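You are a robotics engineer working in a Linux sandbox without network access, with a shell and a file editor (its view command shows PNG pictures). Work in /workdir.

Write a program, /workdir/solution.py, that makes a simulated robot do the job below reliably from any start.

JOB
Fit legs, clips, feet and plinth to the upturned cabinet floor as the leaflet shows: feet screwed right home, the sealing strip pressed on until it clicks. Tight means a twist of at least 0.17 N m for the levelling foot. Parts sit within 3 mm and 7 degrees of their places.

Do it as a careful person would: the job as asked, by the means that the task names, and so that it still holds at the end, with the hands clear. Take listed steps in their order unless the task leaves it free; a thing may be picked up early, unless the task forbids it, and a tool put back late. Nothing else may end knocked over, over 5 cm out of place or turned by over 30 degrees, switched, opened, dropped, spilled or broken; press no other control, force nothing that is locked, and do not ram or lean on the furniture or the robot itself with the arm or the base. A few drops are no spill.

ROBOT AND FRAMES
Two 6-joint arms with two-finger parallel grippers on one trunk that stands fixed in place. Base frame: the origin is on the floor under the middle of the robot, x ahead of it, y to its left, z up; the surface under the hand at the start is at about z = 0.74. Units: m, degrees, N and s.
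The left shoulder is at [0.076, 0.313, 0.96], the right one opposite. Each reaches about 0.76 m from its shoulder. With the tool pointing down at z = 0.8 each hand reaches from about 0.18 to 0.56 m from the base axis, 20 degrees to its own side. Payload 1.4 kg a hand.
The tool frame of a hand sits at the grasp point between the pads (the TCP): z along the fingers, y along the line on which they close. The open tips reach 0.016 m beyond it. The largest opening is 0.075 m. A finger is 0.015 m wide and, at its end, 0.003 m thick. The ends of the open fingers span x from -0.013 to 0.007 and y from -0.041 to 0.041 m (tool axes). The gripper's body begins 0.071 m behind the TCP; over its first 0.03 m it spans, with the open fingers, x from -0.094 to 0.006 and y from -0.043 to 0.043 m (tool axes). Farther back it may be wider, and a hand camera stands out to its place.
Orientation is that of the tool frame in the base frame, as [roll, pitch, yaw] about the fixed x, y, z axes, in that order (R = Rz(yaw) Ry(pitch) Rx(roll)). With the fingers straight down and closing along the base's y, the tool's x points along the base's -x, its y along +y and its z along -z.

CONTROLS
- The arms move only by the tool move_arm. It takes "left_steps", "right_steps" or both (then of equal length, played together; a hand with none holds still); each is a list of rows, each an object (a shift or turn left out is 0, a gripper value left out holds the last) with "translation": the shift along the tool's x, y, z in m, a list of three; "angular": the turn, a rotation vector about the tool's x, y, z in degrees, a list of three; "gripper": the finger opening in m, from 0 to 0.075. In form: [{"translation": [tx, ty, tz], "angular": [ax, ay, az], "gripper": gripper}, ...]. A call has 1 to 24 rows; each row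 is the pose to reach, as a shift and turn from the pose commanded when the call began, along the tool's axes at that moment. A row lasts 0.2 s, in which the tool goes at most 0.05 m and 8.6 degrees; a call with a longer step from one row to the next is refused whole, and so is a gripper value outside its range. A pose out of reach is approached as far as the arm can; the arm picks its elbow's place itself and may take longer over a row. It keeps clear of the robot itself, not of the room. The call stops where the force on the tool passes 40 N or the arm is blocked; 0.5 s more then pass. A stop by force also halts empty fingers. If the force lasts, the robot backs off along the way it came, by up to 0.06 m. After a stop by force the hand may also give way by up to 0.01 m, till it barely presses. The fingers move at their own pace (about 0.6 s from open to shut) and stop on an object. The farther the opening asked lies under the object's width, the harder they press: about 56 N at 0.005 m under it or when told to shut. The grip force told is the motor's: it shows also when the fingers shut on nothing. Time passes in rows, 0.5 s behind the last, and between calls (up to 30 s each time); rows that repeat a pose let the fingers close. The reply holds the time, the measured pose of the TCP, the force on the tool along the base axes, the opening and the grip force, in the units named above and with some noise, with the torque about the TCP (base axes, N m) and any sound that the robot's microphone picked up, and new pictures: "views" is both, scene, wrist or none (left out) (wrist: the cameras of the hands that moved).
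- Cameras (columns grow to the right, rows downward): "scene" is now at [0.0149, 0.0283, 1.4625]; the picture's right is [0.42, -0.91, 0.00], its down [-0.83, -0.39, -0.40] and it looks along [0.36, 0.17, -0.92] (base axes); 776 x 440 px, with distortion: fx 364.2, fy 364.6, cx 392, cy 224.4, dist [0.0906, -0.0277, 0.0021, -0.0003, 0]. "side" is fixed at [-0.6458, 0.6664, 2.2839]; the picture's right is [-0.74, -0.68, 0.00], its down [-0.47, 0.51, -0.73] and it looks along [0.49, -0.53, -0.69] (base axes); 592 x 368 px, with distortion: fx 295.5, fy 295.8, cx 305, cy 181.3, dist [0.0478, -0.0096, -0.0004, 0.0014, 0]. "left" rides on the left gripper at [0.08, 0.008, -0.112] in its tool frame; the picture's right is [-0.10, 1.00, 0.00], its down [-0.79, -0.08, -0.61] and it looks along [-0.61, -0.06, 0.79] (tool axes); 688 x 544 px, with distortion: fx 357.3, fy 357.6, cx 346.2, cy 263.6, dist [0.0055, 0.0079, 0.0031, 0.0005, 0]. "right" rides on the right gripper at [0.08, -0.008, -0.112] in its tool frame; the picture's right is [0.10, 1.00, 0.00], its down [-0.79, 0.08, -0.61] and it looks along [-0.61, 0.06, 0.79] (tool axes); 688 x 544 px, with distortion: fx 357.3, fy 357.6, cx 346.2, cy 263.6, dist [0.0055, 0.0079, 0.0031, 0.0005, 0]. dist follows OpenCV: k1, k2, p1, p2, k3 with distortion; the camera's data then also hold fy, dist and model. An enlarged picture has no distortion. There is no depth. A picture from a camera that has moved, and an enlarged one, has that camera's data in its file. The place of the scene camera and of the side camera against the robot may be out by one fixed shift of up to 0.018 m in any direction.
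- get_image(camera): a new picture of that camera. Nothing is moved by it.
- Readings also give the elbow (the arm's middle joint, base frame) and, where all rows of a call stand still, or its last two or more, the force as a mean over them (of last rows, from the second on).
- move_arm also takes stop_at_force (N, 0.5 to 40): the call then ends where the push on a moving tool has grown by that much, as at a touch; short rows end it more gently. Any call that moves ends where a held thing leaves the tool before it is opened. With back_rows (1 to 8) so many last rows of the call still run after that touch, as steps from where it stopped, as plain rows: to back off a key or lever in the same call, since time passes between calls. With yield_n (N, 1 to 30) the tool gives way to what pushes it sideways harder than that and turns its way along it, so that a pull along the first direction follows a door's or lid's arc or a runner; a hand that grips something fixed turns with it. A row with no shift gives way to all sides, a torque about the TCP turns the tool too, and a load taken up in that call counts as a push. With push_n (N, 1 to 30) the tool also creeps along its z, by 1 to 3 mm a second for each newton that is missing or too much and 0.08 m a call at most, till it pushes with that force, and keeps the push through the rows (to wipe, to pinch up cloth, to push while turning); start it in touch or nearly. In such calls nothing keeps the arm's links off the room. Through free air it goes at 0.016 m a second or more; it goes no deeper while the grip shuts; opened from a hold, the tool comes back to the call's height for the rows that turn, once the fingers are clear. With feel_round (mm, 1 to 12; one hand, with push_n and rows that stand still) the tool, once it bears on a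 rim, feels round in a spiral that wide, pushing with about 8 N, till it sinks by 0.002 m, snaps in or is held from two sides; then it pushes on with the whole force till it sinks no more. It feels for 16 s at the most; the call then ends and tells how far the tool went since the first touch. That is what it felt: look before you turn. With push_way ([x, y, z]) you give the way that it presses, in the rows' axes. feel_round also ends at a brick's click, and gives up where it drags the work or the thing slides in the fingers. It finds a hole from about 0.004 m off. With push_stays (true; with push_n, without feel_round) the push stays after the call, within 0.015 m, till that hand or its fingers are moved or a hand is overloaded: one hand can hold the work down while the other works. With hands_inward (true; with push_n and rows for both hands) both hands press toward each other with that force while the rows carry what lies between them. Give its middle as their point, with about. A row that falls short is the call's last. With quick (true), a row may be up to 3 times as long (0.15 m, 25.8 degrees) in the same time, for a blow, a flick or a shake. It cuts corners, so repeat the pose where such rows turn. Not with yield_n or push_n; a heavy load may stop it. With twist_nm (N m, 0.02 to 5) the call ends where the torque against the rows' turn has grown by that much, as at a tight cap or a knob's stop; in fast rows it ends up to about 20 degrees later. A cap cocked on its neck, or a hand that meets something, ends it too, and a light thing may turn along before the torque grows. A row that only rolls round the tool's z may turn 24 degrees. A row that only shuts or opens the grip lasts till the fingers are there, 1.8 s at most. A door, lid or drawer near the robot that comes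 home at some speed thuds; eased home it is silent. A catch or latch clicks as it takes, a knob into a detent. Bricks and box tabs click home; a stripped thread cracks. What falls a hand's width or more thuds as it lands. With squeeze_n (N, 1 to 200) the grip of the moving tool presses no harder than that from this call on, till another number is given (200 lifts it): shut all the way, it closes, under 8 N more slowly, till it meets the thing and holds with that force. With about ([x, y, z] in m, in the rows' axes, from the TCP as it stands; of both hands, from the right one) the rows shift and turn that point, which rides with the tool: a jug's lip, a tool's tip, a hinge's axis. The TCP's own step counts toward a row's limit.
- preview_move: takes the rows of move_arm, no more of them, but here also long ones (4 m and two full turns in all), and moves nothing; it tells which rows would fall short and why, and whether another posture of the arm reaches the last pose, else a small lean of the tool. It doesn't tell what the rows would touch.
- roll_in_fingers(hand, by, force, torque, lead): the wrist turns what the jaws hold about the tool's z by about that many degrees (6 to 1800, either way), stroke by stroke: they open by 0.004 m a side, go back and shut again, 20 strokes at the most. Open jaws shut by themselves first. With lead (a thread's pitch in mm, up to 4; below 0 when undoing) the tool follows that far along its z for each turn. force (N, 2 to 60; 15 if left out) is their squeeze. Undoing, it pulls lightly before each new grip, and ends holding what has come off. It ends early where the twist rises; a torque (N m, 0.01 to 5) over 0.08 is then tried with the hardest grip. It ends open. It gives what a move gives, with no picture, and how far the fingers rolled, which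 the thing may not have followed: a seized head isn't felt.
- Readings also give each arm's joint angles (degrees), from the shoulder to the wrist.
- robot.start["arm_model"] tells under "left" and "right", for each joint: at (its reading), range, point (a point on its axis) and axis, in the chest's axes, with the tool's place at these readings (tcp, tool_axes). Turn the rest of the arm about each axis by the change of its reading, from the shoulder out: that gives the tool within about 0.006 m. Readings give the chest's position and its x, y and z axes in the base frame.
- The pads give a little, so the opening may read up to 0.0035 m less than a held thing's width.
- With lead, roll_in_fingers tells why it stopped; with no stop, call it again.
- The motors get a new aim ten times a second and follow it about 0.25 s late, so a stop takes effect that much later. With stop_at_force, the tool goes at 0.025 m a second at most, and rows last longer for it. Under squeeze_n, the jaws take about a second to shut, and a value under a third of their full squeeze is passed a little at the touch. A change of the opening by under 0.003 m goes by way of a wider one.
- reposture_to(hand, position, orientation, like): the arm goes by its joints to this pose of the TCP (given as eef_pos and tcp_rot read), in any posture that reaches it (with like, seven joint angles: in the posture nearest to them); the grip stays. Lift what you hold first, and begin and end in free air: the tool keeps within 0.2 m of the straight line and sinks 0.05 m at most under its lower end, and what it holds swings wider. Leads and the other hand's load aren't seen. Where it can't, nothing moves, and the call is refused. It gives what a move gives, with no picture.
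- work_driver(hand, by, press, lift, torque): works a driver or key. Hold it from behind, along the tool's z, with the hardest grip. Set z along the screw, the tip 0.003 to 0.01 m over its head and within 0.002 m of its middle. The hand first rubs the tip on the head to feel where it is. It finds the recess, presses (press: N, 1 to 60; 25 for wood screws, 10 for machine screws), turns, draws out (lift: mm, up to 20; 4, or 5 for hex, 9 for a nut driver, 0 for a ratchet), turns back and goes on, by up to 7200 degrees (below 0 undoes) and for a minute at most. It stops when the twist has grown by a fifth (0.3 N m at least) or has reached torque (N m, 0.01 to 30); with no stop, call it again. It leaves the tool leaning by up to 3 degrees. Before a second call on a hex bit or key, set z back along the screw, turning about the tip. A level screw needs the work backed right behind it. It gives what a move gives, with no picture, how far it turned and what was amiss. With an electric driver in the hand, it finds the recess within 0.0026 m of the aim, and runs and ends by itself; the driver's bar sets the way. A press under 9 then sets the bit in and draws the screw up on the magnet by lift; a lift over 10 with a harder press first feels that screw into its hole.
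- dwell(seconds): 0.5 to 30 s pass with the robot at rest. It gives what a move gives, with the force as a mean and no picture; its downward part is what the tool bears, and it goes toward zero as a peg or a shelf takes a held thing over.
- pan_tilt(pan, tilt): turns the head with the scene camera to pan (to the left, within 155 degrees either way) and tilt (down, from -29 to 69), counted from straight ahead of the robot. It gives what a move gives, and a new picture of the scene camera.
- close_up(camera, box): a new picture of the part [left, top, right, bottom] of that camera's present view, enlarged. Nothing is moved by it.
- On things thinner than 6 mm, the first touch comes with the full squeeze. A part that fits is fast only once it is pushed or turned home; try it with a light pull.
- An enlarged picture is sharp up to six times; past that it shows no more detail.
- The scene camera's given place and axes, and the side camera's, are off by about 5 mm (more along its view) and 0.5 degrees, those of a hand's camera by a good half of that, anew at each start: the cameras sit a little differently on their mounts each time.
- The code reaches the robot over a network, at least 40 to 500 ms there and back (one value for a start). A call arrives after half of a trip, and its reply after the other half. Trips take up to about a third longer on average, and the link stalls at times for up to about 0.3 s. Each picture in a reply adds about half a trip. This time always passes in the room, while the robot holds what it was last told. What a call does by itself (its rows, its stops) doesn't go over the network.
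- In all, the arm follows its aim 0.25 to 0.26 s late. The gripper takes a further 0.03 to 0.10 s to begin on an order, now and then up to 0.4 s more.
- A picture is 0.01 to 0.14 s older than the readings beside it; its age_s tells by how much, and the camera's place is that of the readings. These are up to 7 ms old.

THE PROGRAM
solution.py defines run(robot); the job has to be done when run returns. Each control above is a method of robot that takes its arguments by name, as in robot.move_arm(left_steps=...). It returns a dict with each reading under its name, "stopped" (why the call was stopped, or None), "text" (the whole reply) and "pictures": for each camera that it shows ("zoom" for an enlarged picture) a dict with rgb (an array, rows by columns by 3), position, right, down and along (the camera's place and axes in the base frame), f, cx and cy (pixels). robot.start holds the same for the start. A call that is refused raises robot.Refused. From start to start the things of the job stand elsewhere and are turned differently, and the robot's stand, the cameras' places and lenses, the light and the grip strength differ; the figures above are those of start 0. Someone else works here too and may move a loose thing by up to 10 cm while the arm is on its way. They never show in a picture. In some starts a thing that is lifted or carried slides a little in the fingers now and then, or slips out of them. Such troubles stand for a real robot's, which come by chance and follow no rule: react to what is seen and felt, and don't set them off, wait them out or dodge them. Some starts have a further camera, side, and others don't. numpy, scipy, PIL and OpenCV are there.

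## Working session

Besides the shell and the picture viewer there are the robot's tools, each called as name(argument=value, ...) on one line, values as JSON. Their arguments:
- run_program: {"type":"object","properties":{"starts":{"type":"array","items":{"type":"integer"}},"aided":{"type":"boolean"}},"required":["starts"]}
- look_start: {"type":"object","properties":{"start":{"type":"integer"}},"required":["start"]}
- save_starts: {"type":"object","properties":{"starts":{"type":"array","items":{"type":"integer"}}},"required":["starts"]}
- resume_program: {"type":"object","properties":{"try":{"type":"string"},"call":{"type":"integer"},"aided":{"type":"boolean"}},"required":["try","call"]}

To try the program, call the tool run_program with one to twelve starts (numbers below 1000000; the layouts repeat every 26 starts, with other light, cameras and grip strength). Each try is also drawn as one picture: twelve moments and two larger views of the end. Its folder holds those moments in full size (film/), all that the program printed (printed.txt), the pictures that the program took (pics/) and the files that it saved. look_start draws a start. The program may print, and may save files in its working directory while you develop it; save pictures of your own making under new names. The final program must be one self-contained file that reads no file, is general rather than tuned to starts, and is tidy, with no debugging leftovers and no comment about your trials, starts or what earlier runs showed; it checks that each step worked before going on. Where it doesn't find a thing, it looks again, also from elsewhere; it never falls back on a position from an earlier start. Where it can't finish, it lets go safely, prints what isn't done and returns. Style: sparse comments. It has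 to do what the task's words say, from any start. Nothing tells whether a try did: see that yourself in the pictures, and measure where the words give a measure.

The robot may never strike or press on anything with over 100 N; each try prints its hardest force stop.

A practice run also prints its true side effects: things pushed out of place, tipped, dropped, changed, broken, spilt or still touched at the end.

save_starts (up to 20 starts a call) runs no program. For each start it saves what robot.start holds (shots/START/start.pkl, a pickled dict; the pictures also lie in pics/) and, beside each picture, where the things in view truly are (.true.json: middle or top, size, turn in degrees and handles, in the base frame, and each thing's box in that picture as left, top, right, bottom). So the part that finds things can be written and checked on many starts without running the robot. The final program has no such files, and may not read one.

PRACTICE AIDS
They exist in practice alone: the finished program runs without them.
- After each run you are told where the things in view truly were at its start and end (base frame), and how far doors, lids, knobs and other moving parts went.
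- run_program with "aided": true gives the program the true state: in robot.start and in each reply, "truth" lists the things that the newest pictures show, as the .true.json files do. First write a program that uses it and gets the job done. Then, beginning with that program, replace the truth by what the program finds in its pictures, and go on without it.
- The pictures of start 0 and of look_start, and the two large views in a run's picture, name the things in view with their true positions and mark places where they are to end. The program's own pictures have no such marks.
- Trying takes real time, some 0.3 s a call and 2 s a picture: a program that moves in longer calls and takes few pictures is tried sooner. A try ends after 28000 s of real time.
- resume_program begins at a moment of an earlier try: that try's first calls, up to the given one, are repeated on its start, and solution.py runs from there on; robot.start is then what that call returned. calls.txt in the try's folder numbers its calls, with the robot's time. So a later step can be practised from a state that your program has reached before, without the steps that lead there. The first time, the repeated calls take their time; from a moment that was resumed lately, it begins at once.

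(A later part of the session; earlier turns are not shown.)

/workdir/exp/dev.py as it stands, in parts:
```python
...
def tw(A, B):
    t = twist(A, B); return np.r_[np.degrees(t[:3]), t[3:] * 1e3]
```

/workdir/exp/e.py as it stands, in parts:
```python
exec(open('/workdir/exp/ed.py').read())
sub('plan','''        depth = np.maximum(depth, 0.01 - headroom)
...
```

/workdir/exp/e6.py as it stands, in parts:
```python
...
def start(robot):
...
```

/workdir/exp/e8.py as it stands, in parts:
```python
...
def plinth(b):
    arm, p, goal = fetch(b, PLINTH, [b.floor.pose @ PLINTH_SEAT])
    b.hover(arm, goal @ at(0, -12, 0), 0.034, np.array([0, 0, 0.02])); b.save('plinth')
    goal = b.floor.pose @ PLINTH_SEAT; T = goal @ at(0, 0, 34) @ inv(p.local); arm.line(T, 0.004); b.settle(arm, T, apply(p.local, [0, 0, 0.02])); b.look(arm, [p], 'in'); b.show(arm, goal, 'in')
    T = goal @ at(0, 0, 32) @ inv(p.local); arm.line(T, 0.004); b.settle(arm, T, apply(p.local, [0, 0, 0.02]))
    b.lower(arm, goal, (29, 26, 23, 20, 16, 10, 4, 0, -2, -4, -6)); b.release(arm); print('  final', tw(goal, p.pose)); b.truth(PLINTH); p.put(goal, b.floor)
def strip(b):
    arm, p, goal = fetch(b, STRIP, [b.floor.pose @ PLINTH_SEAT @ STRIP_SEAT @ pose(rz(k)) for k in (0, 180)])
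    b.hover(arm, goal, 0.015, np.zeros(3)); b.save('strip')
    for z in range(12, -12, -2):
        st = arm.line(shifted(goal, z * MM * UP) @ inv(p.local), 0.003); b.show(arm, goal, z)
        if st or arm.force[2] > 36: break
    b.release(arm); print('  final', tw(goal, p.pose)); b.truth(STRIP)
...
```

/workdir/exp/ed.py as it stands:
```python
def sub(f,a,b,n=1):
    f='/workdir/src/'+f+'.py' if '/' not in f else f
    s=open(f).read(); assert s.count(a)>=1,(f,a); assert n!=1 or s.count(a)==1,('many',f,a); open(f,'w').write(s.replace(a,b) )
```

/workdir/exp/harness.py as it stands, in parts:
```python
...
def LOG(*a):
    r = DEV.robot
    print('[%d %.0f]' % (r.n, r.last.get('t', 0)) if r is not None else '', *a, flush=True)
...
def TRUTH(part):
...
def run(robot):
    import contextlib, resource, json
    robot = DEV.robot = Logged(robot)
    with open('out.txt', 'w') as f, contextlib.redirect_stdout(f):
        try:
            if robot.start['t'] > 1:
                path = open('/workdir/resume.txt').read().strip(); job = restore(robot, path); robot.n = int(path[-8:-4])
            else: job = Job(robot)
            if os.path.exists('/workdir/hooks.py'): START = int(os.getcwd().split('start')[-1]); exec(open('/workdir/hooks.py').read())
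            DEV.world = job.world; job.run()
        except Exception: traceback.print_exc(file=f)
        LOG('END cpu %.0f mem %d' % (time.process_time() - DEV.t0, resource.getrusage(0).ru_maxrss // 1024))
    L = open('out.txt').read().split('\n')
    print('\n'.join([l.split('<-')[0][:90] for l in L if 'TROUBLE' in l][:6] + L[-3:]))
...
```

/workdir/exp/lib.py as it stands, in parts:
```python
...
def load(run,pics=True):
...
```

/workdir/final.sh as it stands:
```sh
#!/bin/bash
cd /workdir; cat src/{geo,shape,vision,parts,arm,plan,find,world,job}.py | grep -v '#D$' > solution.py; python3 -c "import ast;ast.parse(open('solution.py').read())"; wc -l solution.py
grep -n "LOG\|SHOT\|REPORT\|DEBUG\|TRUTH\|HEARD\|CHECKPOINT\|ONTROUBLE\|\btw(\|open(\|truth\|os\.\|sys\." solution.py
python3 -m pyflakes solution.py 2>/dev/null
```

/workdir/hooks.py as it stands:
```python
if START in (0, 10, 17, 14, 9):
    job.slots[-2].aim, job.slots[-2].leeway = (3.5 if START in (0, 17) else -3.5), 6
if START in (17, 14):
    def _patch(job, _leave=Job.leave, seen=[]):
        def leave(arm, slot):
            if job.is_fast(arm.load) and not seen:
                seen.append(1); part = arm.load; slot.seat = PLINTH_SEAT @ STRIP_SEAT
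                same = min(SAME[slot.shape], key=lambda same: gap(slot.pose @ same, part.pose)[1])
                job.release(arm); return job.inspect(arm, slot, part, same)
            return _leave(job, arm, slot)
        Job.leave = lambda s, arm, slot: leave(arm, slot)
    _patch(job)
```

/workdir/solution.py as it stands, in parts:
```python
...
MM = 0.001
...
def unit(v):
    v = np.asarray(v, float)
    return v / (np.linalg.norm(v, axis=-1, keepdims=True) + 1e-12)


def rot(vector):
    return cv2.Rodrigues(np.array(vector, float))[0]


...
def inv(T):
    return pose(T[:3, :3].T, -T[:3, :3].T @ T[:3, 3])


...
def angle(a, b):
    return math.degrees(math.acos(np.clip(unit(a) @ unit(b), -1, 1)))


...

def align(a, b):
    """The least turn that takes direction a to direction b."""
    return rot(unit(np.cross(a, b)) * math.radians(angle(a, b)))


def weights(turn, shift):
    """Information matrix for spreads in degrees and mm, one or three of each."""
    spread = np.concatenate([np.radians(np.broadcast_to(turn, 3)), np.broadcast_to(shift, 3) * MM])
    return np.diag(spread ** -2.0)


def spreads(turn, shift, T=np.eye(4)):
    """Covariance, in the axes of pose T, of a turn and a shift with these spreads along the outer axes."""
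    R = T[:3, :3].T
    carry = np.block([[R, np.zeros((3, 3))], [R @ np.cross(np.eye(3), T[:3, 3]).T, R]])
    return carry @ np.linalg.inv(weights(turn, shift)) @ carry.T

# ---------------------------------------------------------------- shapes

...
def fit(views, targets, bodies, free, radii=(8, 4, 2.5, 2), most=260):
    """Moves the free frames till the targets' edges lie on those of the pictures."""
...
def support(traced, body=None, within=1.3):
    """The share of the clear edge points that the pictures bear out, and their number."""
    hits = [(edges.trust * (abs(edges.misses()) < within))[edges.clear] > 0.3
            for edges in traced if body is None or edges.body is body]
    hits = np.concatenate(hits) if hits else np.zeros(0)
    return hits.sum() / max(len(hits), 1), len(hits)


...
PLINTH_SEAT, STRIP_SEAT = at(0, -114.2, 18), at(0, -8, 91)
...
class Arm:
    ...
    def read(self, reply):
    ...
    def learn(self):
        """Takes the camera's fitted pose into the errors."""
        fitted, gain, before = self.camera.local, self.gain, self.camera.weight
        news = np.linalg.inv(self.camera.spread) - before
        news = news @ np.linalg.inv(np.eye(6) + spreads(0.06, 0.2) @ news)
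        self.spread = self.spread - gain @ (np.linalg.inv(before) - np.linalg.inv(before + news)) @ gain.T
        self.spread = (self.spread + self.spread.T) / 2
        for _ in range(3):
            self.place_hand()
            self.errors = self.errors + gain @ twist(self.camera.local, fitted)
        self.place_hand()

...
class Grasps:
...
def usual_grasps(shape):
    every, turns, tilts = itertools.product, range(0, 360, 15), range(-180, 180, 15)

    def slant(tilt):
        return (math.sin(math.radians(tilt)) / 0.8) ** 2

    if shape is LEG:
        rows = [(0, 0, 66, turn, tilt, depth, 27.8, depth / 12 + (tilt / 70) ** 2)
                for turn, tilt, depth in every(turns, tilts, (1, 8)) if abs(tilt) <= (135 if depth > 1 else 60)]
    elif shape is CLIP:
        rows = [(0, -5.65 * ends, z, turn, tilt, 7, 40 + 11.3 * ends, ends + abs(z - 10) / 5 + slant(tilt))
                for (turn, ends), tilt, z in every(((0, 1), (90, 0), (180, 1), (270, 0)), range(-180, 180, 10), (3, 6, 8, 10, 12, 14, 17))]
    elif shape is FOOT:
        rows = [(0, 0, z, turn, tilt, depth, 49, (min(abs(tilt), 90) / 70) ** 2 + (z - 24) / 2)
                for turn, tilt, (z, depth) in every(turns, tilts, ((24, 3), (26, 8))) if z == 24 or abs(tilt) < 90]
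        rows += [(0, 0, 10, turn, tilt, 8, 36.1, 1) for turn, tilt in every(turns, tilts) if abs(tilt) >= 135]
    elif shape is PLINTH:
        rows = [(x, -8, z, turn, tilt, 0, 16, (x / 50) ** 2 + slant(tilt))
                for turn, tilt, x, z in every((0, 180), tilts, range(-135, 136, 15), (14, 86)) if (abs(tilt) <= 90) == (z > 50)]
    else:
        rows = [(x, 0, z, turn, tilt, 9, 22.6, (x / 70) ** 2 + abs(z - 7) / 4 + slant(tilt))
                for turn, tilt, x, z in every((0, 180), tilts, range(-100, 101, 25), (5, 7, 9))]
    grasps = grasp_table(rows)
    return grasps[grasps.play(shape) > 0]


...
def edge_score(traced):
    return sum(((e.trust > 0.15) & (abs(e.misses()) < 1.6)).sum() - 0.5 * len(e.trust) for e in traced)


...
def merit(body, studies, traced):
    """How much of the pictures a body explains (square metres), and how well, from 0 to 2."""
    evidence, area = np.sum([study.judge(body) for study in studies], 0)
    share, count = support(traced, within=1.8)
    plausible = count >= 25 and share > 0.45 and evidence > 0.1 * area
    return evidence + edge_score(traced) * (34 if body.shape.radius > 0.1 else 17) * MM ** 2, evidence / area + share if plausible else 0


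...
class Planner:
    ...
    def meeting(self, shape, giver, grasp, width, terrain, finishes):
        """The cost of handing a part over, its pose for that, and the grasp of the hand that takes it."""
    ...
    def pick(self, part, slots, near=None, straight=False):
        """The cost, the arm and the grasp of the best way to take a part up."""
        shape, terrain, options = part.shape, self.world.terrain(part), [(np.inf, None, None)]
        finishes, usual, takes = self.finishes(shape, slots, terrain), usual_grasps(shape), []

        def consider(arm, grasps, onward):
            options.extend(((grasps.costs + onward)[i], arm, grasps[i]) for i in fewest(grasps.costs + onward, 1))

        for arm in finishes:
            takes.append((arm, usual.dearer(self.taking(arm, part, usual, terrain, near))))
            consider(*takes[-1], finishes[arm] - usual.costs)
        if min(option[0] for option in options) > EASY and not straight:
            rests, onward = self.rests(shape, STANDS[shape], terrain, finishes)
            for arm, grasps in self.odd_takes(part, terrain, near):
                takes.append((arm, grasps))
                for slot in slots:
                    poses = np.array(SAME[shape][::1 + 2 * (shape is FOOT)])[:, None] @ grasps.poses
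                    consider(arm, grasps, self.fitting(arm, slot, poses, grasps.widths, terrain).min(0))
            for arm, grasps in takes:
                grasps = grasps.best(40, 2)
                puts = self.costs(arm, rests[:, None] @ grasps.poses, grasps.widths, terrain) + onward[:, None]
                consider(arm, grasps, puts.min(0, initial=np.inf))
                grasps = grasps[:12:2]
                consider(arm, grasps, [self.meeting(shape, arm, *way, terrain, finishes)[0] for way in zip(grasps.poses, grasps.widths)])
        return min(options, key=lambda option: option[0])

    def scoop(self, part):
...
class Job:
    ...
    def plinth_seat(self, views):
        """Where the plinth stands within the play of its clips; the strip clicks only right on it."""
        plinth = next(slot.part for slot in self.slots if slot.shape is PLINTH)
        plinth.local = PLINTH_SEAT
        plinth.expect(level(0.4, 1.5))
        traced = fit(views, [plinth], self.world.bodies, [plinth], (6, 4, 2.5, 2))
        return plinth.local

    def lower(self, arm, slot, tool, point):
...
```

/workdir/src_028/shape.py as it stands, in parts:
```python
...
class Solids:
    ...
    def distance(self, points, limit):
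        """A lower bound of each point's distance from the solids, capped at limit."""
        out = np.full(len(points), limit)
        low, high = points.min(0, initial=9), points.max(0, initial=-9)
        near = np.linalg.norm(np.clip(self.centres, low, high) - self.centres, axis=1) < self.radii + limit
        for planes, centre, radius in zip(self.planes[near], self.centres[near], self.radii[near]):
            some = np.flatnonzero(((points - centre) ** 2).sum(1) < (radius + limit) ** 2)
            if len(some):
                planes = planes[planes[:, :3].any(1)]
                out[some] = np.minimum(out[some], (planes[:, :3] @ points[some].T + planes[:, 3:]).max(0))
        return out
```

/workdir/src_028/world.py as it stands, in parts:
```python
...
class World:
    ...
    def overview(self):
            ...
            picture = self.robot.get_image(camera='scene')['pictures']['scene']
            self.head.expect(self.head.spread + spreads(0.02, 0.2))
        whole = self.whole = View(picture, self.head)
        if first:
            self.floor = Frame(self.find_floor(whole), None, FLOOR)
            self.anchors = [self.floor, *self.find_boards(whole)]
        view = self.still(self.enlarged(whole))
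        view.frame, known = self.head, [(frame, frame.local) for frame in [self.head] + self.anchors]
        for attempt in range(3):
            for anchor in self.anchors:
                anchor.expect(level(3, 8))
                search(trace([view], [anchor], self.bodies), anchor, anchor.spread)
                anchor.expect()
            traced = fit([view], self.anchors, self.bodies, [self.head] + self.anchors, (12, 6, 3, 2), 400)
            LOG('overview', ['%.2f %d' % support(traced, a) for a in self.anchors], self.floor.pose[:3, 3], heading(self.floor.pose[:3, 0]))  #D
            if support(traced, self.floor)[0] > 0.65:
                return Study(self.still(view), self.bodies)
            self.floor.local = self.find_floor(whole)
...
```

```bash
cd /workdir && python3 - <<'E'
exec(open('/workdir/exp/ed.py').read())
sub('geo','''def align(a, b):
    """The least turn that takes direction a to direction b."""
    return rot(unit(np.cross(a, b)) * math.radians(angle(a, b)))


''','')
sub('geo','import contextlib\n','''"""Fits the legs, clips, feet, plinth and sealing strip to the upturned cabinet floor.

Models of the parts are fitted to the edges in the pictures, and the same pictures correct the arms' readings.
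Each step is checked; after a trouble the hands draw back, the table is surveyed again, and the work goes on.
"""
import contextlib
''')
sub('geo','''    return carry @ np.linalg.inv(weights(turn, shift)) @ carry.T
''','''    return carry @ np.linalg.inv(weights(turn, shift)) @ carry.T

''')
sub('shape','''        return out
''','''        return out

''') if open('/workdir/src/shape.py').read().endswith('        return out\n') else 0
sub('world','''        for attempt in range(3):
''','''        for _ in range(3):
''',0)
sub('job','''        traced = fit(views, [plinth], self.world.bodies, [plinth], (6, 4, 2.5, 2))
        LOG('plinth seat', tw(PLINTH_SEAT, plinth.local), '%.2f %d' % support(traced, within=1.6), TRUTH(plinth))  #D
''','''        fit(views, [plinth], self.world.bodies, [plinth], (6, 4, 2.5, 2))
        LOG('plinth seat', tw(PLINTH_SEAT, plinth.local), TRUTH(plinth))  #D
''')
sub('plan','''        rows = [(0, -5.65 * ends, z, turn, tilt, 7, 40 + 11.3 * ends, ends + abs(z - 10) / 5 + slant(tilt))
                for (turn, ends), tilt, z in every(((0, 1), (90, 0), (180, 1), (270, 0)), range(-180, 180, 10), (3, 6, 8, 10, 12, 14, 17))]
''','''        rows = [(0, -5.65 * ends, z, turn, tilt, 7, 40 + 11.3 * ends, ends + abs(z - 10) / 5 + slant(tilt))
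                for turn, ends in ((0, 1), (90, 0), (180, 1), (270, 0))
                for tilt, z in every(range(-180, 180, 10), (3, 6, 8, 10, 12, 14, 17))]
''')
sub('find','''    return evidence + edge_score(traced) * (34 if body.shape.radius > 0.1 else 17) * MM ** 2, evidence / area + share if plausible else 0
''','''    worth = (34 if body.shape.radius > 0.1 else 17) * MM ** 2
    return evidence + edge_score(traced) * worth, evidence / area + share if plausible else 0
''')
sub('job','''                grasps = grasps[:12:2]
                consider(arm, grasps, [self.meeting(shape, arm, *way, terrain, finishes)[0] for way in zip(grasps.poses, grasps.widths)])
''','''                grasps = grasps[:12:2]
                holds = zip(grasps.poses, grasps.widths)
                consider(arm, grasps, [self.meeting(shape, arm, *hold, terrain, finishes)[0] for hold in holds])
''')
E
grep -n "align(" exp/dev.py exp/harness.py exp/lib.py tools/*.py; ./final.sh; grep -n -B3 -A2 "^# ------" solution.py | grep -c "^[0-9]*-$"; grep -n "#" solution.py | grep -v "# -----"; ls runs/028_start0/film | head -30; head -5 runs/028_start0/calls.txt; cat runs/028_start0/printed.txt | head; grep -n "for _ in range(3)" -A12 src/world.py | grep -n "_\b" | head -20
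```

```text
2755 solution.py
30
289:# For each material, lit and shaded: log brightness, warmth and hue against white, then their spreads.
444:            # A held part may lie in the hand's deep shade, and show against anything in the room.
724:# What an arm's readings may be out by: the lean and place of its base, each joint's zero, its give
725:# under weight and its play, the camera's seat, and a remainder that changes as the arm moves.
1155:# Where else a part can be pinched: a box of spots, the hand's turns and roll, the width, whether a square's, the skew.
1438:        # A black part beside the wood takes on its tint.
2198:            # Pushed off its middle, a plinth that lies askew swings round until it lies along the table's edge.
2240:        # The plinth's brackets have to come in under the feet.
2440:            # Where it cannot be stood up, it is let go low over the table with the hand pointing down.
2591:            # Pushed onto the floor it would slide aside, so it is let go just above it.
00_0s.png
01_41s.png
02_106s.png
03_171s.png
04_249s.png
05_346s.png
06_531s.png
07_733s.png
08_953s.png
09_1180s.png
10_1378s.png
11_1460s.png
1 0.9 s reposture_to
2 4.0 s move_arm
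3 4.7 s reposture_to
4 7.5 s move_arm
5 8.7 s pan_tilt
[180 450] TROUBLE the fingers did not shut on the clip as they should 
All parts are fitted.
[687 1460] END cpu 279 mem 358

1:15:        self.slab, self.table, self.walls = (Frame(np.eye(4), None, SLAB) for _ in range(3))
15:168:        for _ in range(3):
29:217:        for _ in range(3):
35:223-                for _ in range(2):
43:350:        for _ in range(3):
48:355-                _, T = max(options[:20], key=lambda option: option[0] * self.clearness(arm, part, option[1]))
```

```bash
cd /workdir && grep -n "attempt" src/world.py | head; python3 - <<'E'
import re
s=open('/workdir/solution.py').read()
print([s[:m.start()].count('\n') for m in re.finditer(r'\n{4,}',s)])
E
SKIP=1 python3 exp/dry.py 028_start6 q 2>&1 | cut -c1-150 | tail -5; rm -f hooks.py; cp -r src src_029; cp solution.py final_029.py
```

```text
292:        def attempt(T, width):
302:        if (share := attempt(before, 2)) < 0.75:
304:                attempt(shifted(before, -drop * way_out(arm.pose)), width)
308:                share = attempt(other.pose, 4)
[]
[12 17] DELIVER plinth left [('insert', inf), ('hand_over', 29.5)]
[24 43] DELIVER plinth right [('insert', inf), ('hand_over', 66.8), ('set_down', 13.1)]
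[59 98] FETCH sealing strip [ 0.42 -0.2   0.76] right cost 14.1
All parts are fitted.
028_start6 calls 95 sim 157 cpu 13
```

run_program(starts=[1041,1043,1044,1045,1051,1052,1053,1055,1056,1060,1063,1064], aided=false)

```text
start 1041: the program ran to its end; ended at 1788 s after 823 calls; force stops 0; side effects: none; picture: runs/029_start1041/film.png
truly, at the start (base frame, m): cabinet floor middle [0.495, 0.16, 0.759], turned -90.0 degrees; cabinet leg middle [0.727, 0.413, 0.756], turned -7.0 degrees; plinth clip middle [0.386, 0.353, 0.762], turned 90.0 degrees; cabinet leg middle [0.59, -0.065, 0.801], turned -90.0 degrees; plinth clip middle [0.406, -0.14, 0.762], turned 6.0 degrees; cabinet leg middle [0.571, 0.461, 0.768], turned -47.0 degrees; cabinet leg middle [0.409, -0.008, 0.759], turned 110.0 degrees; plinth middle [0.457, 0.628, 0.8], turned 75.0 degrees; levelling foot middle [0.295, 0.466, 0.762], turned 68.0 degrees; levelling foot middle [0.294, -0.101, 0.762], turned -94.0 degrees; levelling foot middle [0.292, 0.232, 0.755], turned -86.0 degrees; levelling foot middle [0.5, -0.33, 0.755], turned -19.0 degrees; sealing strip middle [0.501, -0.262, 0.759], turned 0.0 degrees; parts board middle [0.475, -0.15, 0.755], turned -90.0 degrees; parts board middle [0.475, 0.47, 0.756], turned -90.0 degrees
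truly, at the end (base frame, m): cabinet floor middle [0.496, 0.16, 0.759], turned -90.0 degrees; cabinet leg middle [0.576, 0.265, 0.808], turned 179.0 degrees; plinth clip middle [0.41, 0.266, 0.792], turned -90.0 degrees; cabinet leg middle [0.416, 0.055, 0.808], turned -91.0 degrees; plinth clip middle [0.41, 0.056, 0.792], turned -91.0 degrees; cabinet leg middle [0.576, 0.055, 0.808], turned 178.0 degrees; cabinet leg middle [0.416, 0.265, 0.808], turned 0.0 degrees; plinth middle [0.379, 0.162, 0.808], turned -90.0 degrees; levelling foot middle [0.576, 0.265, 0.856], turned 129.0 degrees; levelling foot middle [0.576, 0.055, 0.856], turned 146.0 degrees; levelling foot middle [0.416, 0.265, 0.856], turned -6.0 degrees; levelling foot middle [0.416, 0.055, 0.856], turned 27.0 degrees; sealing strip middle [0.373, 0.162, 0.856], turned 90.0 degrees
All parts are fitted.

start 1043: the program ran to its end; ended at 1653 s after 707 calls; force stops 0; side effects: none; picture: runs/029_start1043/film.png
truly, at the start (base frame, m): cabinet floor middle [0.411, 0.178, 0.759], turned -93.0 degrees; cabinet leg middle [0.559, 0.343, 0.763], turned -149.0 degrees; plinth clip middle [0.245, 0.419, 0.762], turned -94.0 degrees; cabinet leg middle [0.559, 0.022, 0.756], turned -20.0 degrees; plinth clip middle [0.335, -0.045, 0.762], turned 90.0 degrees; cabinet leg middle [0.439, 0.39, 0.799], turned 86.0 degrees; cabinet leg middle [0.358, -0.155, 0.799], turned 143.0 degrees; plinth middle [0.358, 0.664, 0.797], turned -154.0 degrees; levelling foot middle [0.525, 0.499, 0.767], turned 168.0 degrees; levelling foot middle [0.471, -0.147, 0.767], turned -96.0 degrees; levelling foot middle [0.383, 0.532, 0.767], turned 64.0 degrees; levelling foot middle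 [0.576, -0.179, 0.755], turned -83.0 degrees; sealing strip middle [0.381, -0.276, 0.759], turned 157.0 degrees; parts board middle [0.367, 0.487, 0.756], turned -88.0 degrees; parts board middle [0.385, -0.156, 0.755], turned -87.0 degrees
truly, at the end (base frame, m): cabinet floor middle [0.411, 0.178, 0.759], turned -93.0 degrees; cabinet leg middle [0.485, 0.069, 0.808], turned 176.0 degrees; plinth clip middle [0.332, 0.288, 0.792], turned -94.0 degrees; cabinet leg middle [0.497, 0.279, 0.808], turned -95.0 degrees; plinth clip middle [0.319, 0.078, 0.792], turned -93.0 degrees; cabinet leg middle [0.337, 0.287, 0.808], turned 86.0 degrees; cabinet leg middle [0.325, 0.077, 0.808], turned 177.0 degrees; plinth middle [0.295, 0.185, 0.808], turned -94.0 degrees; levelling foot middle [0.497, 0.279, 0.856], turned 131.0 degrees; levelling foot middle [0.325, 0.077, 0.856], turned -47.0 degrees; levelling foot middle [0.337, 0.287, 0.856], turned 27.0 degrees; levelling foot middle [0.485, 0.069, 0.856], turned -48.0 degrees; sealing strip middle [0.289, 0.185, 0.856], turned -94.0 degrees; parts board middle [0.367, 0.487, 0.756], turned -88.0 degrees
All parts are fitted.

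start 1044: the program ran to its end; ended at 1413 s after 731 calls; force stops 0; side effects: none; picture: runs/029_start1044/film.png
truly, at the start (base frame, m): cabinet floor middle [0.418, 0.154, 0.759], turned -90.0 degrees; cabinet leg middle [0.394, 0.311, 0.771], turned 144.0 degrees; plinth clip middle [0.207, 0.447, 0.759], turned -57.0 degrees; cabinet leg middle [0.486, -0.107, 0.801], turned -96.0 degrees; plinth clip middle [0.258, -0.065, 0.762], turned -19.0 degrees; cabinet leg middle [0.49, 0.451, 0.768], turned -159.0 degrees; cabinet leg middle [0.343, -0.115, 0.799], turned -90.0 degrees; plinth middle [0.346, 0.643, 0.8], turned -89.0 degrees; levelling foot middle [0.579, 0.434, 0.755], turned -145.0 degrees; levelling foot middle [0.461, -0.181, 0.767], turned 95.0 degrees; levelling foot middle [0.33, 0.389, 0.767], turned -115.0 degrees; levelling foot middle [0.327, -0.184, 0.767], turned -48.0 degrees; sealing strip middle [0.318, -0.267, 0.759], turned -12.0 degrees; parts board middle [0.381, 0.48, 0.756], turned -91.0 degrees; parts board middle [0.363, -0.18, 0.755], turned -96.0 degrees
truly, at the end (base frame, m): cabinet floor middle [0.418, 0.154, 0.759], turned -90.0 degrees; cabinet leg middle [0.498, 0.259, 0.808], turned -91.0 degrees; plinth clip middle [0.331, 0.259, 0.792], turned -90.0 degrees; cabinet leg middle [0.339, 0.049, 0.808], turned -91.0 degrees; plinth clip middle [0.334, 0.048, 0.792], turned -91.0 degrees; cabinet leg middle [0.499, 0.049, 0.808], turned 179.0 degrees; cabinet leg middle [0.337, 0.259, 0.808], turned -90.0 degrees; plinth middle [0.301, 0.154, 0.808], turned -89.0 degrees; levelling foot middle [0.498, 0.259, 0.856], turned -161.0 degrees; levelling foot middle [0.339, 0.049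, 0.856], turned 108.0 degrees; levelling foot middle [0.337, 0.259, 0.856], turned -146.0 degrees; levelling foot middle [0.499, 0.049, 0.856], turned -92.0 degrees; sealing strip middle [0.295, 0.154, 0.856], turned 91.0 degrees; parts board middle [0.381, 0.48, 0.756], turned -91.0 degrees
All parts are fitted.

start 1045: the program ran to its end; ended at 1511 s after 790 calls; force stops 0; side effects: none; picture: runs/029_start1045/film.png
truly, at the start (base frame, m): cabinet floor middle [0.444, 0.198, 0.759], turned -91.0 degrees; cabinet leg middle [0.622, 0.498, 0.787], turned -55.0 degrees; plinth clip middle [0.357, 0.481, 0.762], turned -65.0 degrees; cabinet leg middle [0.54, -0.015, 0.801], turned -90.0 degrees; plinth clip middle [0.354, -0.033, 0.762], turned -34.0 degrees; cabinet leg middle [0.465, 0.371, 0.756], turned -84.0 degrees; cabinet leg middle [0.445, -0.015, 0.801], turned -90.0 degrees; plinth middle [0.405, 0.744, 0.754], turned -10.0 degrees; levelling foot middle [0.54, 0.476, 0.767], turned 68.0 degrees; levelling foot middle [0.577, -0.113, 0.767], turned 115.0 degrees; levelling foot middle [0.238, 0.526, 0.762], turned -137.0 degrees; levelling foot middle [0.477, -0.111, 0.767], turned 103.0 degrees; sealing strip middle [0.432, -0.222, 0.759], turned 174.0 degrees; parts board middle [0.425, -0.1, 0.755], turned -90.0 degrees; parts board middle [0.425, 0.52, 0.756], turned -90.0 degrees
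truly, at the end (base frame, m): cabinet floor middle [0.444, 0.198, 0.759], turned -91.0 degrees; cabinet leg middle [0.526, 0.302, 0.808], turned -93.0 degrees; plinth clip middle [0.36, 0.305, 0.792], turned -92.0 degrees; cabinet leg middle [0.362, 0.095, 0.808], turned -91.0 degrees; plinth clip middle [0.357, 0.095, 0.792], turned -93.0 degrees; cabinet leg middle [0.523, 0.092, 0.808], turned -2.0 degrees; cabinet leg middle [0.366, 0.305, 0.808], turned -92.0 degrees; plinth middle [0.327, 0.202, 0.808], turned -91.0 degrees; levelling foot middle [0.366, 0.305, 0.856], turned -18.0 degrees; levelling foot middle [0.523, 0.092, 0.856], turned 150.0 degrees; levelling foot middle [0.526, 0.302, 0.856], turned 86.0 degrees; levelling foot middle [0.362, 0.095, 0.856], turned 112.0 degrees; sealing strip middle [0.321, 0.202, 0.856], turned 89.0 degrees; parts board middle [0.425, 0.52, 0.756], turned -90.0 degrees
All parts are fitted.

start 1051: the program ran to its end; ended at 1630 s after 888 calls; force stops 0; side effects: none; picture: runs/029_start1051/film.png
truly, at the start (base frame, m): cabinet floor middle [0.545, 0.21, 0.759], turned -90.0 degrees; cabinet leg middle [0.636, 0.447, 0.801], turned -87.0 degrees; plinth clip middle [0.341, 0.436, 0.757], turned -2.0 degrees; cabinet leg middle [0.579, -0.074, 0.799], turned -100.0 degrees; plinth clip middle [0.388, -0.119, 0.762], turned 55.0 degrees; cabinet leg middle [0.457, 0.399, 0.799], turned 108.0 degrees; cabinet leg middle [0.457, -0.043, 0.799], turned -87.0 degrees; plinth middle [0.512, 0.608, 0.802], turned -177.0 degrees; levelling foot middle [0.321, 0.018, 0.761], turned -41.0 degrees; levelling foot middle [0.403, 0.533, 0.767], turned -160.0 degrees; levelling foot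 middle [0.584, -0.245, 0.755], turned -167.0 degrees; sealing strip middle [0.52, -0.186, 0.759], turned 7.0 degrees; parts board middle [0.51, -0.102, 0.755], turned -83.0 degrees; parts board middle [0.517, 0.526, 0.756], turned -87.0 degrees
truly, at the end (base frame, m): cabinet floor middle [0.545, 0.21, 0.759], turned -90.0 degrees; cabinet leg middle [0.626, 0.315, 0.808], turned -92.0 degrees; plinth clip middle [0.46, 0.316, 0.792], turned -90.0 degrees; cabinet leg middle [0.625, 0.105, 0.808], turned -91.0 degrees; plinth clip middle [0.46, 0.105, 0.792], turned 89.0 degrees; cabinet leg middle [0.466, 0.315, 0.808], turned 90.0 degrees; cabinet leg middle [0.465, 0.105, 0.808], turned -92.0 degrees; plinth middle [0.429, 0.211, 0.808], turned -90.0 degrees; levelling foot middle [0.625, 0.105, 0.856], turned 144.0 degrees; levelling foot middle [0.626, 0.315, 0.856], turned -176.0 degrees; levelling foot middle [0.466, 0.315, 0.856], turned 2.0 degrees; levelling foot middle [0.465, 0.105, 0.856], turned -55.0 degrees; sealing strip middle [0.423, 0.211, 0.856], turned -90.0 degrees
All parts are fitted.

start 1052: the program ran to its end; ended at 1994 s after 1128 calls; force stops 0; side effects: none; picture: runs/029_start1052/film.png
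truly, at the start (base frame, m): cabinet floor middle [0.47, 0.104, 0.759], turned -90.0 degrees; cabinet leg middle [0.587, 0.304, 0.799], turned -36.0 degrees; plinth clip middle [0.319, 0.416, 0.762], turned 129.0 degrees; cabinet leg middle [0.444, -0.156, 0.8], turned -12.0 degrees; plinth clip middle [0.224, -0.217, 0.756], turned 146.0 degrees; cabinet leg middle [0.445, 0.335, 0.801], turned -90.0 degrees; cabinet leg middle [0.369, -0.109, 0.799], turned 66.0 degrees; plinth middle [0.425, 0.502, 0.802], turned 180.0 degrees; levelling foot middle [0.393, 0.565, 0.755], turned 14.0 degrees; levelling foot middle [0.455, -0.342, 0.755], turned 74.0 degrees; levelling foot middle [0.464, 0.449, 0.767], turned -87.0 degrees; levelling foot middle [0.353, -0.235, 0.767], turned 170.0 degrees; sealing strip middle [0.414, -0.286, 0.759], turned 4.0 degrees; parts board middle [0.407, -0.201, 0.755], turned -86.0 degrees; parts board middle [0.425, 0.42, 0.756], turned -90.0 degrees
truly, at the end (base frame, m): cabinet floor middle [0.47, 0.104, 0.759], turned -90.0 degrees; cabinet leg middle [0.551, 0.208, 0.808], turned -92.0 degrees; plinth clip middle [0.385, 0.209, 0.792], turned -92.0 degrees; cabinet leg middle [0.389, 0.0, 0.808], turned 89.0 degrees; plinth clip middle [0.383, 0.0, 0.792], turned -91.0 degrees; cabinet leg middle [0.391, 0.209, 0.808], turned -92.0 degrees; cabinet leg middle [0.549, -0.002, 0.808], turned -90.0 degrees; plinth middle [0.353, 0.105, 0.808], turned -91.0 degrees; levelling foot middle [0.391, 0.209, 0.856], turned -94.0 degrees; levelling foot middle [0.389, 0.0, 0.856], turned -167.0 degrees; levelling foot middle [0.551, 0.208, 0.856], turned -132.0 degrees; levelling foot middle [0.549, -0.002, 0.856], turned 151.0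 degrees; sealing strip middle [0.347, 0.105, 0.856], turned 89.0 degrees; parts board middle [0.425, 0.42, 0.756], turned -90.0 degrees
Trouble: the leg is not where it was
Trouble: the clip is not seen in the hand
Trouble: the clip is not seen in the hand
Trouble: the foot is not in its place
Trouble: the plinth is not where it was
All parts are fitted.

start 1053: the program ran to its end; ended at 1439 s after 756 calls; force stops 0; side effects: none; picture: runs/029_start1053/film.png
truly, at the start (base frame, m): cabinet floor middle [0.447, 0.171, 0.759], turned -92.0 degrees; cabinet leg middle [0.639, 0.419, 0.787], turned 168.0 degrees; plinth clip middle [0.361, 0.429, 0.762], turned 94.0 degrees; cabinet leg middle [0.612, -0.082, 0.787], turned 102.0 degrees; plinth clip middle [0.337, -0.121, 0.762], turned 162.0 degrees; cabinet leg middle [0.492, 0.449, 0.771], turned 92.0 degrees; cabinet leg middle [0.472, -0.067, 0.784], turned 78.0 degrees; plinth middle [0.518, 0.6, 0.802], turned 175.0 degrees; levelling foot middle [0.492, 0.491, 0.767], turned 172.0 degrees; levelling foot middle [0.314, -0.249, 0.767], turned -132.0 degrees; levelling foot middle [0.408, 0.497, 0.767], turned -17.0 degrees; levelling foot middle [0.364, -0.034, 0.767], turned -12.0 degrees; sealing strip middle [0.512, -0.252, 0.759], turned 19.0 degrees; parts board middle [0.425, -0.15, 0.755], turned -90.0 degrees; parts board middle [0.433, 0.493, 0.756], turned -92.0 degrees
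truly, at the end (base frame, m): cabinet floor middle [0.447, 0.172, 0.759], turned -92.0 degrees; cabinet leg middle [0.53, 0.274, 0.808], turned 178.0 degrees; plinth clip middle [0.364, 0.279, 0.792], turned -92.0 degrees; cabinet leg middle [0.363, 0.069, 0.808], turned 88.0 degrees; plinth clip middle [0.357, 0.069, 0.792], turned -92.0 degrees; cabinet leg middle [0.523, 0.064, 0.808], turned -92.0 degrees; cabinet leg middle [0.37, 0.279, 0.808], turned -2.0 degrees; plinth middle [0.33, 0.175, 0.808], turned -92.0 degrees; levelling foot middle [0.53, 0.274, 0.856], turned 154.0 degrees; levelling foot middle [0.363, 0.069, 0.856], turned -104.0 degrees; levelling foot middle [0.37, 0.279, 0.856], turned -30.0 degrees; levelling foot middle [0.523, 0.064, 0.856], turned -126.0 degrees; sealing strip middle [0.324, 0.175, 0.856], turned 88.0 degrees; parts board middle [0.433, 0.493, 0.756], turned -92.0 degrees
All parts are fitted.

start 1055: the program ran to its end; ended at 1692 s after 851 calls; force stops 0; side effects: none; picture: runs/029_start1055/film.png
truly, at the start (base frame, m): cabinet floor middle [0.439, 0.095, 0.759], turned -174.0 degrees; cabinet leg middle [0.585, 0.31, 0.799], turned -136.0 degrees; plinth clip middle [0.313, 0.388, 0.762], turned -46.0 degrees; cabinet leg middle [0.668, -0.128, 0.756], turned 89.0 degrees; plinth clip middle [0.369, -0.205, 0.762], turned -87.0 degrees; cabinet leg middle [0.461, 0.249, 0.767], turned 76.0 degrees; cabinet leg middle [0.395, -0.14, 0.799], turned -108.0 degrees; plinth middle [0.412, 0.615, 0.754], turned 5.0 degrees; levelling foot middle [0.607, 0.47, 0.762], turned 100.0 degrees; levelling foot middle [0.619, -0.192, 0.762], turned 136.0 degrees; levelling foot middle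 [0.485, 0.316, 0.767], turned 0.0 degrees; levelling foot middle [0.509, -0.202, 0.767], turned -35.0 degrees; sealing strip middle [0.414, -0.389, 0.747], turned -5.0 degrees; parts board middle [0.425, 0.42, 0.756], turned -90.0 degrees; parts board middle [0.422, -0.211, 0.755], turned -91.0 degrees
truly, at the end (base frame, m): cabinet floor middle [0.439, 0.095, 0.759], turned -175.0 degrees; cabinet leg middle [0.536, 0.184, 0.808], turned -175.0 degrees; plinth clip middle [0.326, 0.169, 0.792], turned -175.0 degrees; cabinet leg middle [0.552, 0.026, 0.808], turned 95.0 degrees; plinth clip middle [0.535, 0.189, 0.792], turned -175.0 degrees; cabinet leg middle [0.327, 0.164, 0.808], turned 95.0 degrees; cabinet leg middle [0.342, 0.006, 0.808], turned -85.0 degrees; plinth middle [0.428, 0.209, 0.808], turned -174.0 degrees; levelling foot middle [0.536, 0.184, 0.856], turned 133.0 degrees; levelling foot middle [0.552, 0.026, 0.856], turned -159.0 degrees; levelling foot middle [0.327, 0.164, 0.856], turned -7.0 degrees; levelling foot middle [0.342, 0.006, 0.856], turned -19.0 degrees; sealing strip middle [0.427, 0.215, 0.856], turned -174.0 degrees; parts board middle [0.425, 0.42, 0.756], turned -90.0 degrees
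Trouble: the leg is not where it was
Trouble: the plinth has turned in the hand
All parts are fitted.

start 1056: the program ran to its end; ended at 1559 s after 689 calls; force stops 0; side effects: none; picture: runs/029_start1056/film.png
truly, at the start (base frame, m): cabinet floor middle [0.429, 0.215, 0.759], turned -91.0 degrees; cabinet leg middle [0.584, 0.516, 0.787], turned -107.0 degrees; plinth clip middle [0.305, 0.477, 0.762], turned 28.0 degrees; cabinet leg middle [0.58, -0.045, 0.787], turned 101.0 degrees; plinth clip middle [0.279, 0.007, 0.762], turned -116.0 degrees; cabinet leg middle [0.395, 0.435, 0.801], turned -90.0 degrees; cabinet leg middle [0.457, 0.057, 0.771], turned -29.0 degrees; plinth middle [0.381, 0.708, 0.79], turned 20.0 degrees; levelling foot middle [0.571, 0.585, 0.762], turned -95.0 degrees; levelling foot middle [0.296, -0.096, 0.767], turned -178.0 degrees; levelling foot middle [0.235, 0.573, 0.767], turned 28.0 degrees; levelling foot middle [0.226, -0.172, 0.767], turned -62.0 degrees; sealing strip middle [0.438, -0.228, 0.758], turned 157.0 degrees; parts board middle [0.353, -0.093, 0.755], turned -93.0 degrees; parts board middle [0.375, 0.52, 0.756], turned -90.0 degrees
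truly, at the end (base frame, m): cabinet floor middle [0.429, 0.215, 0.759], turned -91.0 degrees; cabinet leg middle [0.511, 0.319, 0.808], turned -92.0 degrees; plinth clip middle [0.346, 0.322, 0.792], turned -93.0 degrees; cabinet leg middle [0.347, 0.112, 0.808], turned 178.0 degrees; plinth clip middle [0.342, 0.112, 0.792], turned -92.0 degrees; cabinet leg middle [0.351, 0.322, 0.808], turned -93.0 degrees; cabinet leg middle [0.507, 0.109, 0.808], turned 178.0 degrees; plinth middle [0.313, 0.218, 0.808], turned -91.0 degrees; levelling foot middle [0.507, 0.109, 0.856], turned 159.0 degrees; levelling foot middle [0.511, 0.319, 0.856], turned -113.0 degrees; levelling foot middle [0.351, 0.322, 0.856], turned -63.0 degrees; levelling foot middle [0.347, 0.112, 0.856], turned 150.0 degrees; sealing strip middle [0.307, 0.219, 0.856], turned 89.0 degrees; parts board middle [0.375, 0.52, 0.756], turned -90.0 degrees
All parts are fitted.

start 1060: the program ran to its end; ended at 1301 s after 646 calls; force stops 0; side effects: none; picture: runs/029_start1060/film.png
truly, at the start (base frame, m): cabinet floor middle [0.395, 0.21, 0.759], turned -90.0 degrees; cabinet leg middle [0.485, 0.418, 0.801], turned -92.0 degrees; plinth clip middle [0.251, 0.493, 0.762], turned 67.0 degrees; cabinet leg middle [0.524, -0.013, 0.799], turned -113.0 degrees; plinth clip middle [0.258, -0.096, 0.762], turned 100.0 degrees; cabinet leg middle [0.447, 0.421, 0.799], turned 3.0 degrees; cabinet leg middle [0.332, 0.017, 0.799], turned 146.0 degrees; plinth middle [0.379, 0.57, 0.802], turned 2.0 degrees; levelling foot middle [0.512, 0.496, 0.767], turned 90.0 degrees; levelling foot middle [0.241, -0.007, 0.767], turned 132.0 degrees; levelling foot middle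 [0.205, 0.286, 0.755], turned -64.0 degrees; levelling foot middle [0.333, -0.078, 0.767], turned 113.0 degrees; sealing strip middle [0.373, -0.227, 0.758], turned 36.0 degrees; parts board middle [0.363, -0.097, 0.755], turned -88.0 degrees; parts board middle [0.372, 0.506, 0.756], turned -92.0 degrees
truly, at the end (base frame, m): cabinet floor middle [0.395, 0.21, 0.759], turned -90.0 degrees; cabinet leg middle [0.315, 0.315, 0.808], turned 0.0 degrees; plinth clip middle [0.309, 0.106, 0.792], turned -90.0 degrees; cabinet leg middle [0.315, 0.105, 0.808], turned 90.0 degrees; plinth clip middle [0.309, 0.315, 0.792], turned -90.0 degrees; cabinet leg middle [0.475, 0.105, 0.808], turned -91.0 degrees; cabinet leg middle [0.475, 0.315, 0.808], turned 179.0 degrees; plinth middle [0.278, 0.21, 0.808], turned -90.0 degrees; levelling foot middle [0.315, 0.315, 0.856], turned 89.0 degrees; levelling foot middle [0.475, 0.315, 0.856], turned -136.0 degrees; levelling foot middle [0.475, 0.105, 0.856], turned -147.0 degrees; levelling foot middle [0.315, 0.105, 0.856], turned 126.0 degrees; sealing strip middle [0.272, 0.21, 0.856], turned 90.0 degrees; parts board middle [0.372, 0.506, 0.756], turned -92.0 degrees
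Trouble: the leg is not where it was
All parts are fitted.

start 1063: the program ran to its end; ended at 1354 s after 689 calls; force stops 0; side effects: none; picture: runs/029_start1063/film.png
truly, at the start (base frame, m): cabinet floor middle [0.364, 0.158, 0.759], turned -89.0 degrees; cabinet leg middle [0.556, 0.502, 0.756], turned 55.0 degrees; plinth clip middle [0.198, 0.425, 0.762], turned -60.0 degrees; cabinet leg middle [0.44, -0.065, 0.801], turned -90.0 degrees; plinth clip middle [0.204, -0.046, 0.762], turned -31.0 degrees; cabinet leg middle [0.298, 0.421, 0.8], turned 132.0 degrees; cabinet leg middle [0.345, 0.006, 0.771], turned 1.0 degrees; plinth middle [0.345, 0.577, 0.802], turned 171.0 degrees; levelling foot middle [0.384, 0.632, 0.761], turned 90.0 degrees; levelling foot middle [0.302, -0.151, 0.767], turned 9.0 degrees; levelling foot middle [0.39, 0.472, 0.767], turned 33.0 degrees; levelling foot middle [0.271, -0.039, 0.767], turned -90.0 degrees; sealing strip middle [0.347, -0.259, 0.759], turned -14.0 degrees; parts board middle [0.325, -0.15, 0.755], turned -90.0 degrees; parts board middle [0.332, 0.496, 0.756], turned -99.0 degrees
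truly, at the end (base frame, m): cabinet floor middle [0.365, 0.158, 0.759], turned -89.0 degrees; cabinet leg middle [0.286, 0.052, 0.808], turned 90.0 degrees; plinth clip middle [0.278, 0.262, 0.792], turned -89.0 degrees; cabinet leg middle [0.443, 0.264, 0.808], turned -91.0 degrees; plinth clip middle [0.28, 0.052, 0.792], turned -89.0 degrees; cabinet leg middle [0.283, 0.262, 0.808], turned 0.0 degrees; cabinet leg middle [0.446, 0.054, 0.808], turned -91.0 degrees; plinth middle [0.249, 0.156, 0.808], turned -89.0 degrees; levelling foot middle [0.446, 0.054, 0.856], turned -20.0 degrees; levelling foot middle [0.286, 0.052, 0.856], turned 32.0 degrees; levelling foot middle [0.443, 0.264, 0.856], turned 23.0 degrees; levelling foot middle [0.283, 0.262, 0.856], turned -59.0 degrees; sealing strip middle [0.243, 0.156, 0.856], turned 91.0 degrees; parts board middle [0.332, 0.496, 0.756], turned -99.0 degrees
Trouble: the fingers did not shut on the clip as they should
All parts are fitted.

start 1064: the program ran to its end; ended at 1341 s after 661 calls; force stops 0; side effects: none; picture: runs/029_start1064/film.png
truly, at the start (base frame, m): cabinet floor middle [0.345, 0.26, 0.759], turned -90.0 degrees; cabinet leg middle [0.398, 0.417, 0.772], turned 87.0 degrees; plinth clip middle [0.202, 0.581, 0.762], turned -17.0 degrees; cabinet leg middle [0.392, 0.067, 0.799], turned -60.0 degrees; plinth clip middle [0.185, 0.016, 0.762], turned 15.0 degrees; cabinet leg middle [0.25, 0.47, 0.768], turned -64.0 degrees; cabinet leg middle [0.285, 0.003, 0.799], turned 145.0 degrees; plinth middle [0.325, 0.652, 0.802], turned 180.0 degrees; levelling foot middle [0.52, 0.59, 0.755], turned 129.0 degrees; levelling foot middle [0.477, 0.016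, 0.767], turned -165.0 degrees; levelling foot middle [0.325, 0.744, 0.755], turned -150.0 degrees; levelling foot middle [0.295, -0.213, 0.755], turned -70.0 degrees; sealing strip middle [0.261, -0.124, 0.759], turned -176.0 degrees; parts board middle [0.315, -0.054, 0.755], turned -90.0 degrees; parts board middle [0.325, 0.57, 0.756], turned -90.0 degrees; leaflet middle [0.613, 0.305, 0.873], turned -92.0 degrees
truly, at the end (base frame, m): cabinet floor middle [0.345, 0.26, 0.759], turned -90.0 degrees; cabinet leg middle [0.425, 0.155, 0.808], turned -2.0 degrees; plinth clip middle [0.258, 0.156, 0.792], turned -90.0 degrees; cabinet leg middle [0.425, 0.365, 0.808], turned 0.0 degrees; plinth clip middle [0.259, 0.365, 0.792], turned -92.0 degrees; cabinet leg middle [0.264, 0.155, 0.808], turned -91.0 degrees; cabinet leg middle [0.265, 0.365, 0.808], turned 178.0 degrees; plinth middle [0.228, 0.26, 0.808], turned -90.0 degrees; levelling foot middle [0.264, 0.155, 0.856], turned 21.0 degrees; levelling foot middle [0.425, 0.365, 0.856], turned -128.0 degrees; levelling foot middle [0.265, 0.365, 0.856], turned 87.0 degrees; levelling foot middle [0.425, 0.155, 0.856], turned -40.0 degrees; sealing strip middle [0.222, 0.26, 0.856], turned -90.0 degrees; parts board middle [0.325, 0.57, 0.756], turned -90.0 degrees
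Trouble: the left arm stopped: out of reach
All parts are fitted.
```

```bash
cd /workdir && cat > tools/endchk.py <<'E'
# lines: start | legs x y ×4 | clips x y ×2 | plinth x y | strip x y   (mm, base frame)
import sys,numpy as np
for line in sys.stdin:
    if not line.strip(): continue
    name,*parts=line.split('|'); legs,clips,pl,st=[np.array(p.split(),float).reshape(-1,2) for p in parts]
    c=legs.mean(0); order=np.argsort(np.linalg.norm(legs-pl,axis=1)); front,back=legs[order[:2]],legs[order[2:]]
    ey=(back.mean(0)-front.mean(0)); ey/=np.linalg.norm(ey); ex=np.array([ey[1],-ey[0]])
    q=(legs-c)@np.array([ex,ey]).T; want=np.sign(q)*[105,80]
    a=np.arctan2((want[:,0]*q[:,1]-want[:,1]*q[:,0]).sum(),(want*q).sum()); R=np.array([[np.cos(a),-np.sin(a)],[np.sin(a),np.cos(a)]])
    f=lambda p:(p-c)@np.array([ex,ey]).T@R
    dl=np.linalg.norm(f(legs)-want,axis=1).max(); qc=f(clips); dc=np.linalg.norm(qc-np.c_[np.sign(qc[:,0])*105,[-85.65]*2],axis=1).max()
    dp,ds=f(pl)[0]-[0,-116.35],f(st)[0]-[0,-122.2]
    print(name,'leg %.1f clip %.1f plinth %.1f %s strip %.1f %s'%(dl,dc,np.linalg.norm(dp),dp.round(1),np.linalg.norm(ds),ds.round(1)))
E
python3 tools/endchk.py <<'E'
1041|576 265 416 55 576 55 416 265|410 266 410 56|379 162|373 162
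1043|485 69 497 279 337 287 325 77|332 288 319 78|295 185|289 185
1044|498 259 339 49 499 49 337 259|331 259 334 48|301 154|295 154
1045|526 302 362 95 523 92 366 305|360 305 357 95|327 202|321 202
1051|626 315 625 105 466 315 465 105|460 316 460 105|429 211|423 211
1052|551 208 389 0 391 209 549 -2|385 209 383 0|353 105|347 105
1053|530 274 363 69 523 64 370 279|364 279 357 69|330 175|324 175
1055|536 184 552 26 327 164 342 6|326 169 535 189|428 209|427 215
1056|511 319 347 112 351 322 507 109|346 322 342 112|313 218|307 219
1060|315 315 315 105 475 105 475 315|309 106 309 315|278 210|272 210
1063|286 52 443 264 283 262 446 54|278 262 280 52|249 156|243 156
1064|425 155 425 365 264 155 265 365|258 156 259 365|228 260|222 260
E
python3 - <<'E'
import glob,json,collections
for d in sorted(glob.glob('/workdir/shots/*'),key=lambda p:int(p.split('/')[-1])):
    seen={}
    for f in glob.glob(d+'/pics/*.true.json'):
        J=json.load(open(f)); J=J if isinstance(J,list) else J.get('things',J)
        for t in J:
            if isinstance(t,dict) and t.get('name')=='plinth clip': seen[tuple(t['centre'])]=t.get('tilt'); last=t
    print(d.split('/')[-1],list(seen.values()),end='; ')
print(); print(last)
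E
cat > /tmp/q.py <<'E'
exec(open('/workdir/exp/lib.py').read())
for p in sorted(glob.glob('/workdir/runs/02[5-8]_*')):
    run=os.path.basename(p); L=load(run,False); seen=[e['truth'] for e in L if e.get('truth') and e['pictures']]
    T=max(seen[-6:],key=len); t=[x['tilt'] for x in T if x['name']=='plinth clip']
    if max(t,default=0)>20: print(run,t)
E
python3 /tmp/q.py
```

```text
1041 leg 0.0 clip 1.1 plinth 2.1 [-2.  -0.7] strip 2.2 [-2.  -0.8]
1043 leg 0.7 clip 0.9 plinth 0.7 [-0.7  0.1] strip 0.3 [-0.3 -0. ]
1044 leg 0.9 clip 1.2 plinth 1.0 [-0.5 -0.9] strip 1.2 [-0.6 -1. ]
1045 leg 0.6 clip 0.4 plinth 1.7 [-1.5 -0.9] strip 1.7 [-1.4 -1.1]
1051 leg 0.3 clip 0.8 plinth 0.7 [-0.6 -0.2] strip 0.7 [-0.6 -0.3]
1052 leg 0.5 clip 0.7 plinth 0.7 [-0.1 -0.7] strip 0.8 [-0.1 -0.8]
1053 leg 0.2 clip 0.6 plinth 0.4 [ 0.3 -0.2] strip 0.6 [ 0.5 -0.3]
1055 leg 0.8 clip 1.4 plinth 1.8 [0.3 1.8] strip 1.7 [0.7 1.6]
1056 leg 0.0 clip 0.7 plinth 0.4 [-0.3  0.3] strip 1.2 [-1.2  0.2]
1060 leg 0.0 clip 1.1 plinth 0.7 [ 0.  -0.7] strip 0.8 [ 0.  -0.8]
1063 leg 0.1 clip 0.6 plinth 0.9 [0.4 0.8] strip 0.8 [0.3 0.7]
1064 leg 0.6 clip 1.3 plinth 0.4 [ 0.2 -0.4] strip 0.6 [ 0.2 -0.5]
0 [0, 26]; 1 [0, 0]; 2 [0, 17]; 3 [0, 0]; 4 [25, 0]; 5 [0, 0]; 6 [0, 0]; 7 [0, 0]; 8 [0, 0]; 9 [0, 0]; 10 [0, 0]; 11 [21, 0]; 12 [0, 21]; 13 [0, 0]; 14 [18, 0]; 15 [0, 0]; 16 [0, 0]; 17 [0, 23]; 18 [20, 0]; 19 [0, 0]; 20 [0, 0]; 21 [0, 0]; 22 [0, 0]; 23 [0, 0]; 24 [0, 0]; 25 [0, 0]; 
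{'name': 'plinth clip', 'centre': [0.267, 0.044, 0.75], 'size': [0.04, 0.051, 0.02], 'yaw': 90.0, 'tilt': 0, 'foot_top_z': [0.74, 0.76]}
```

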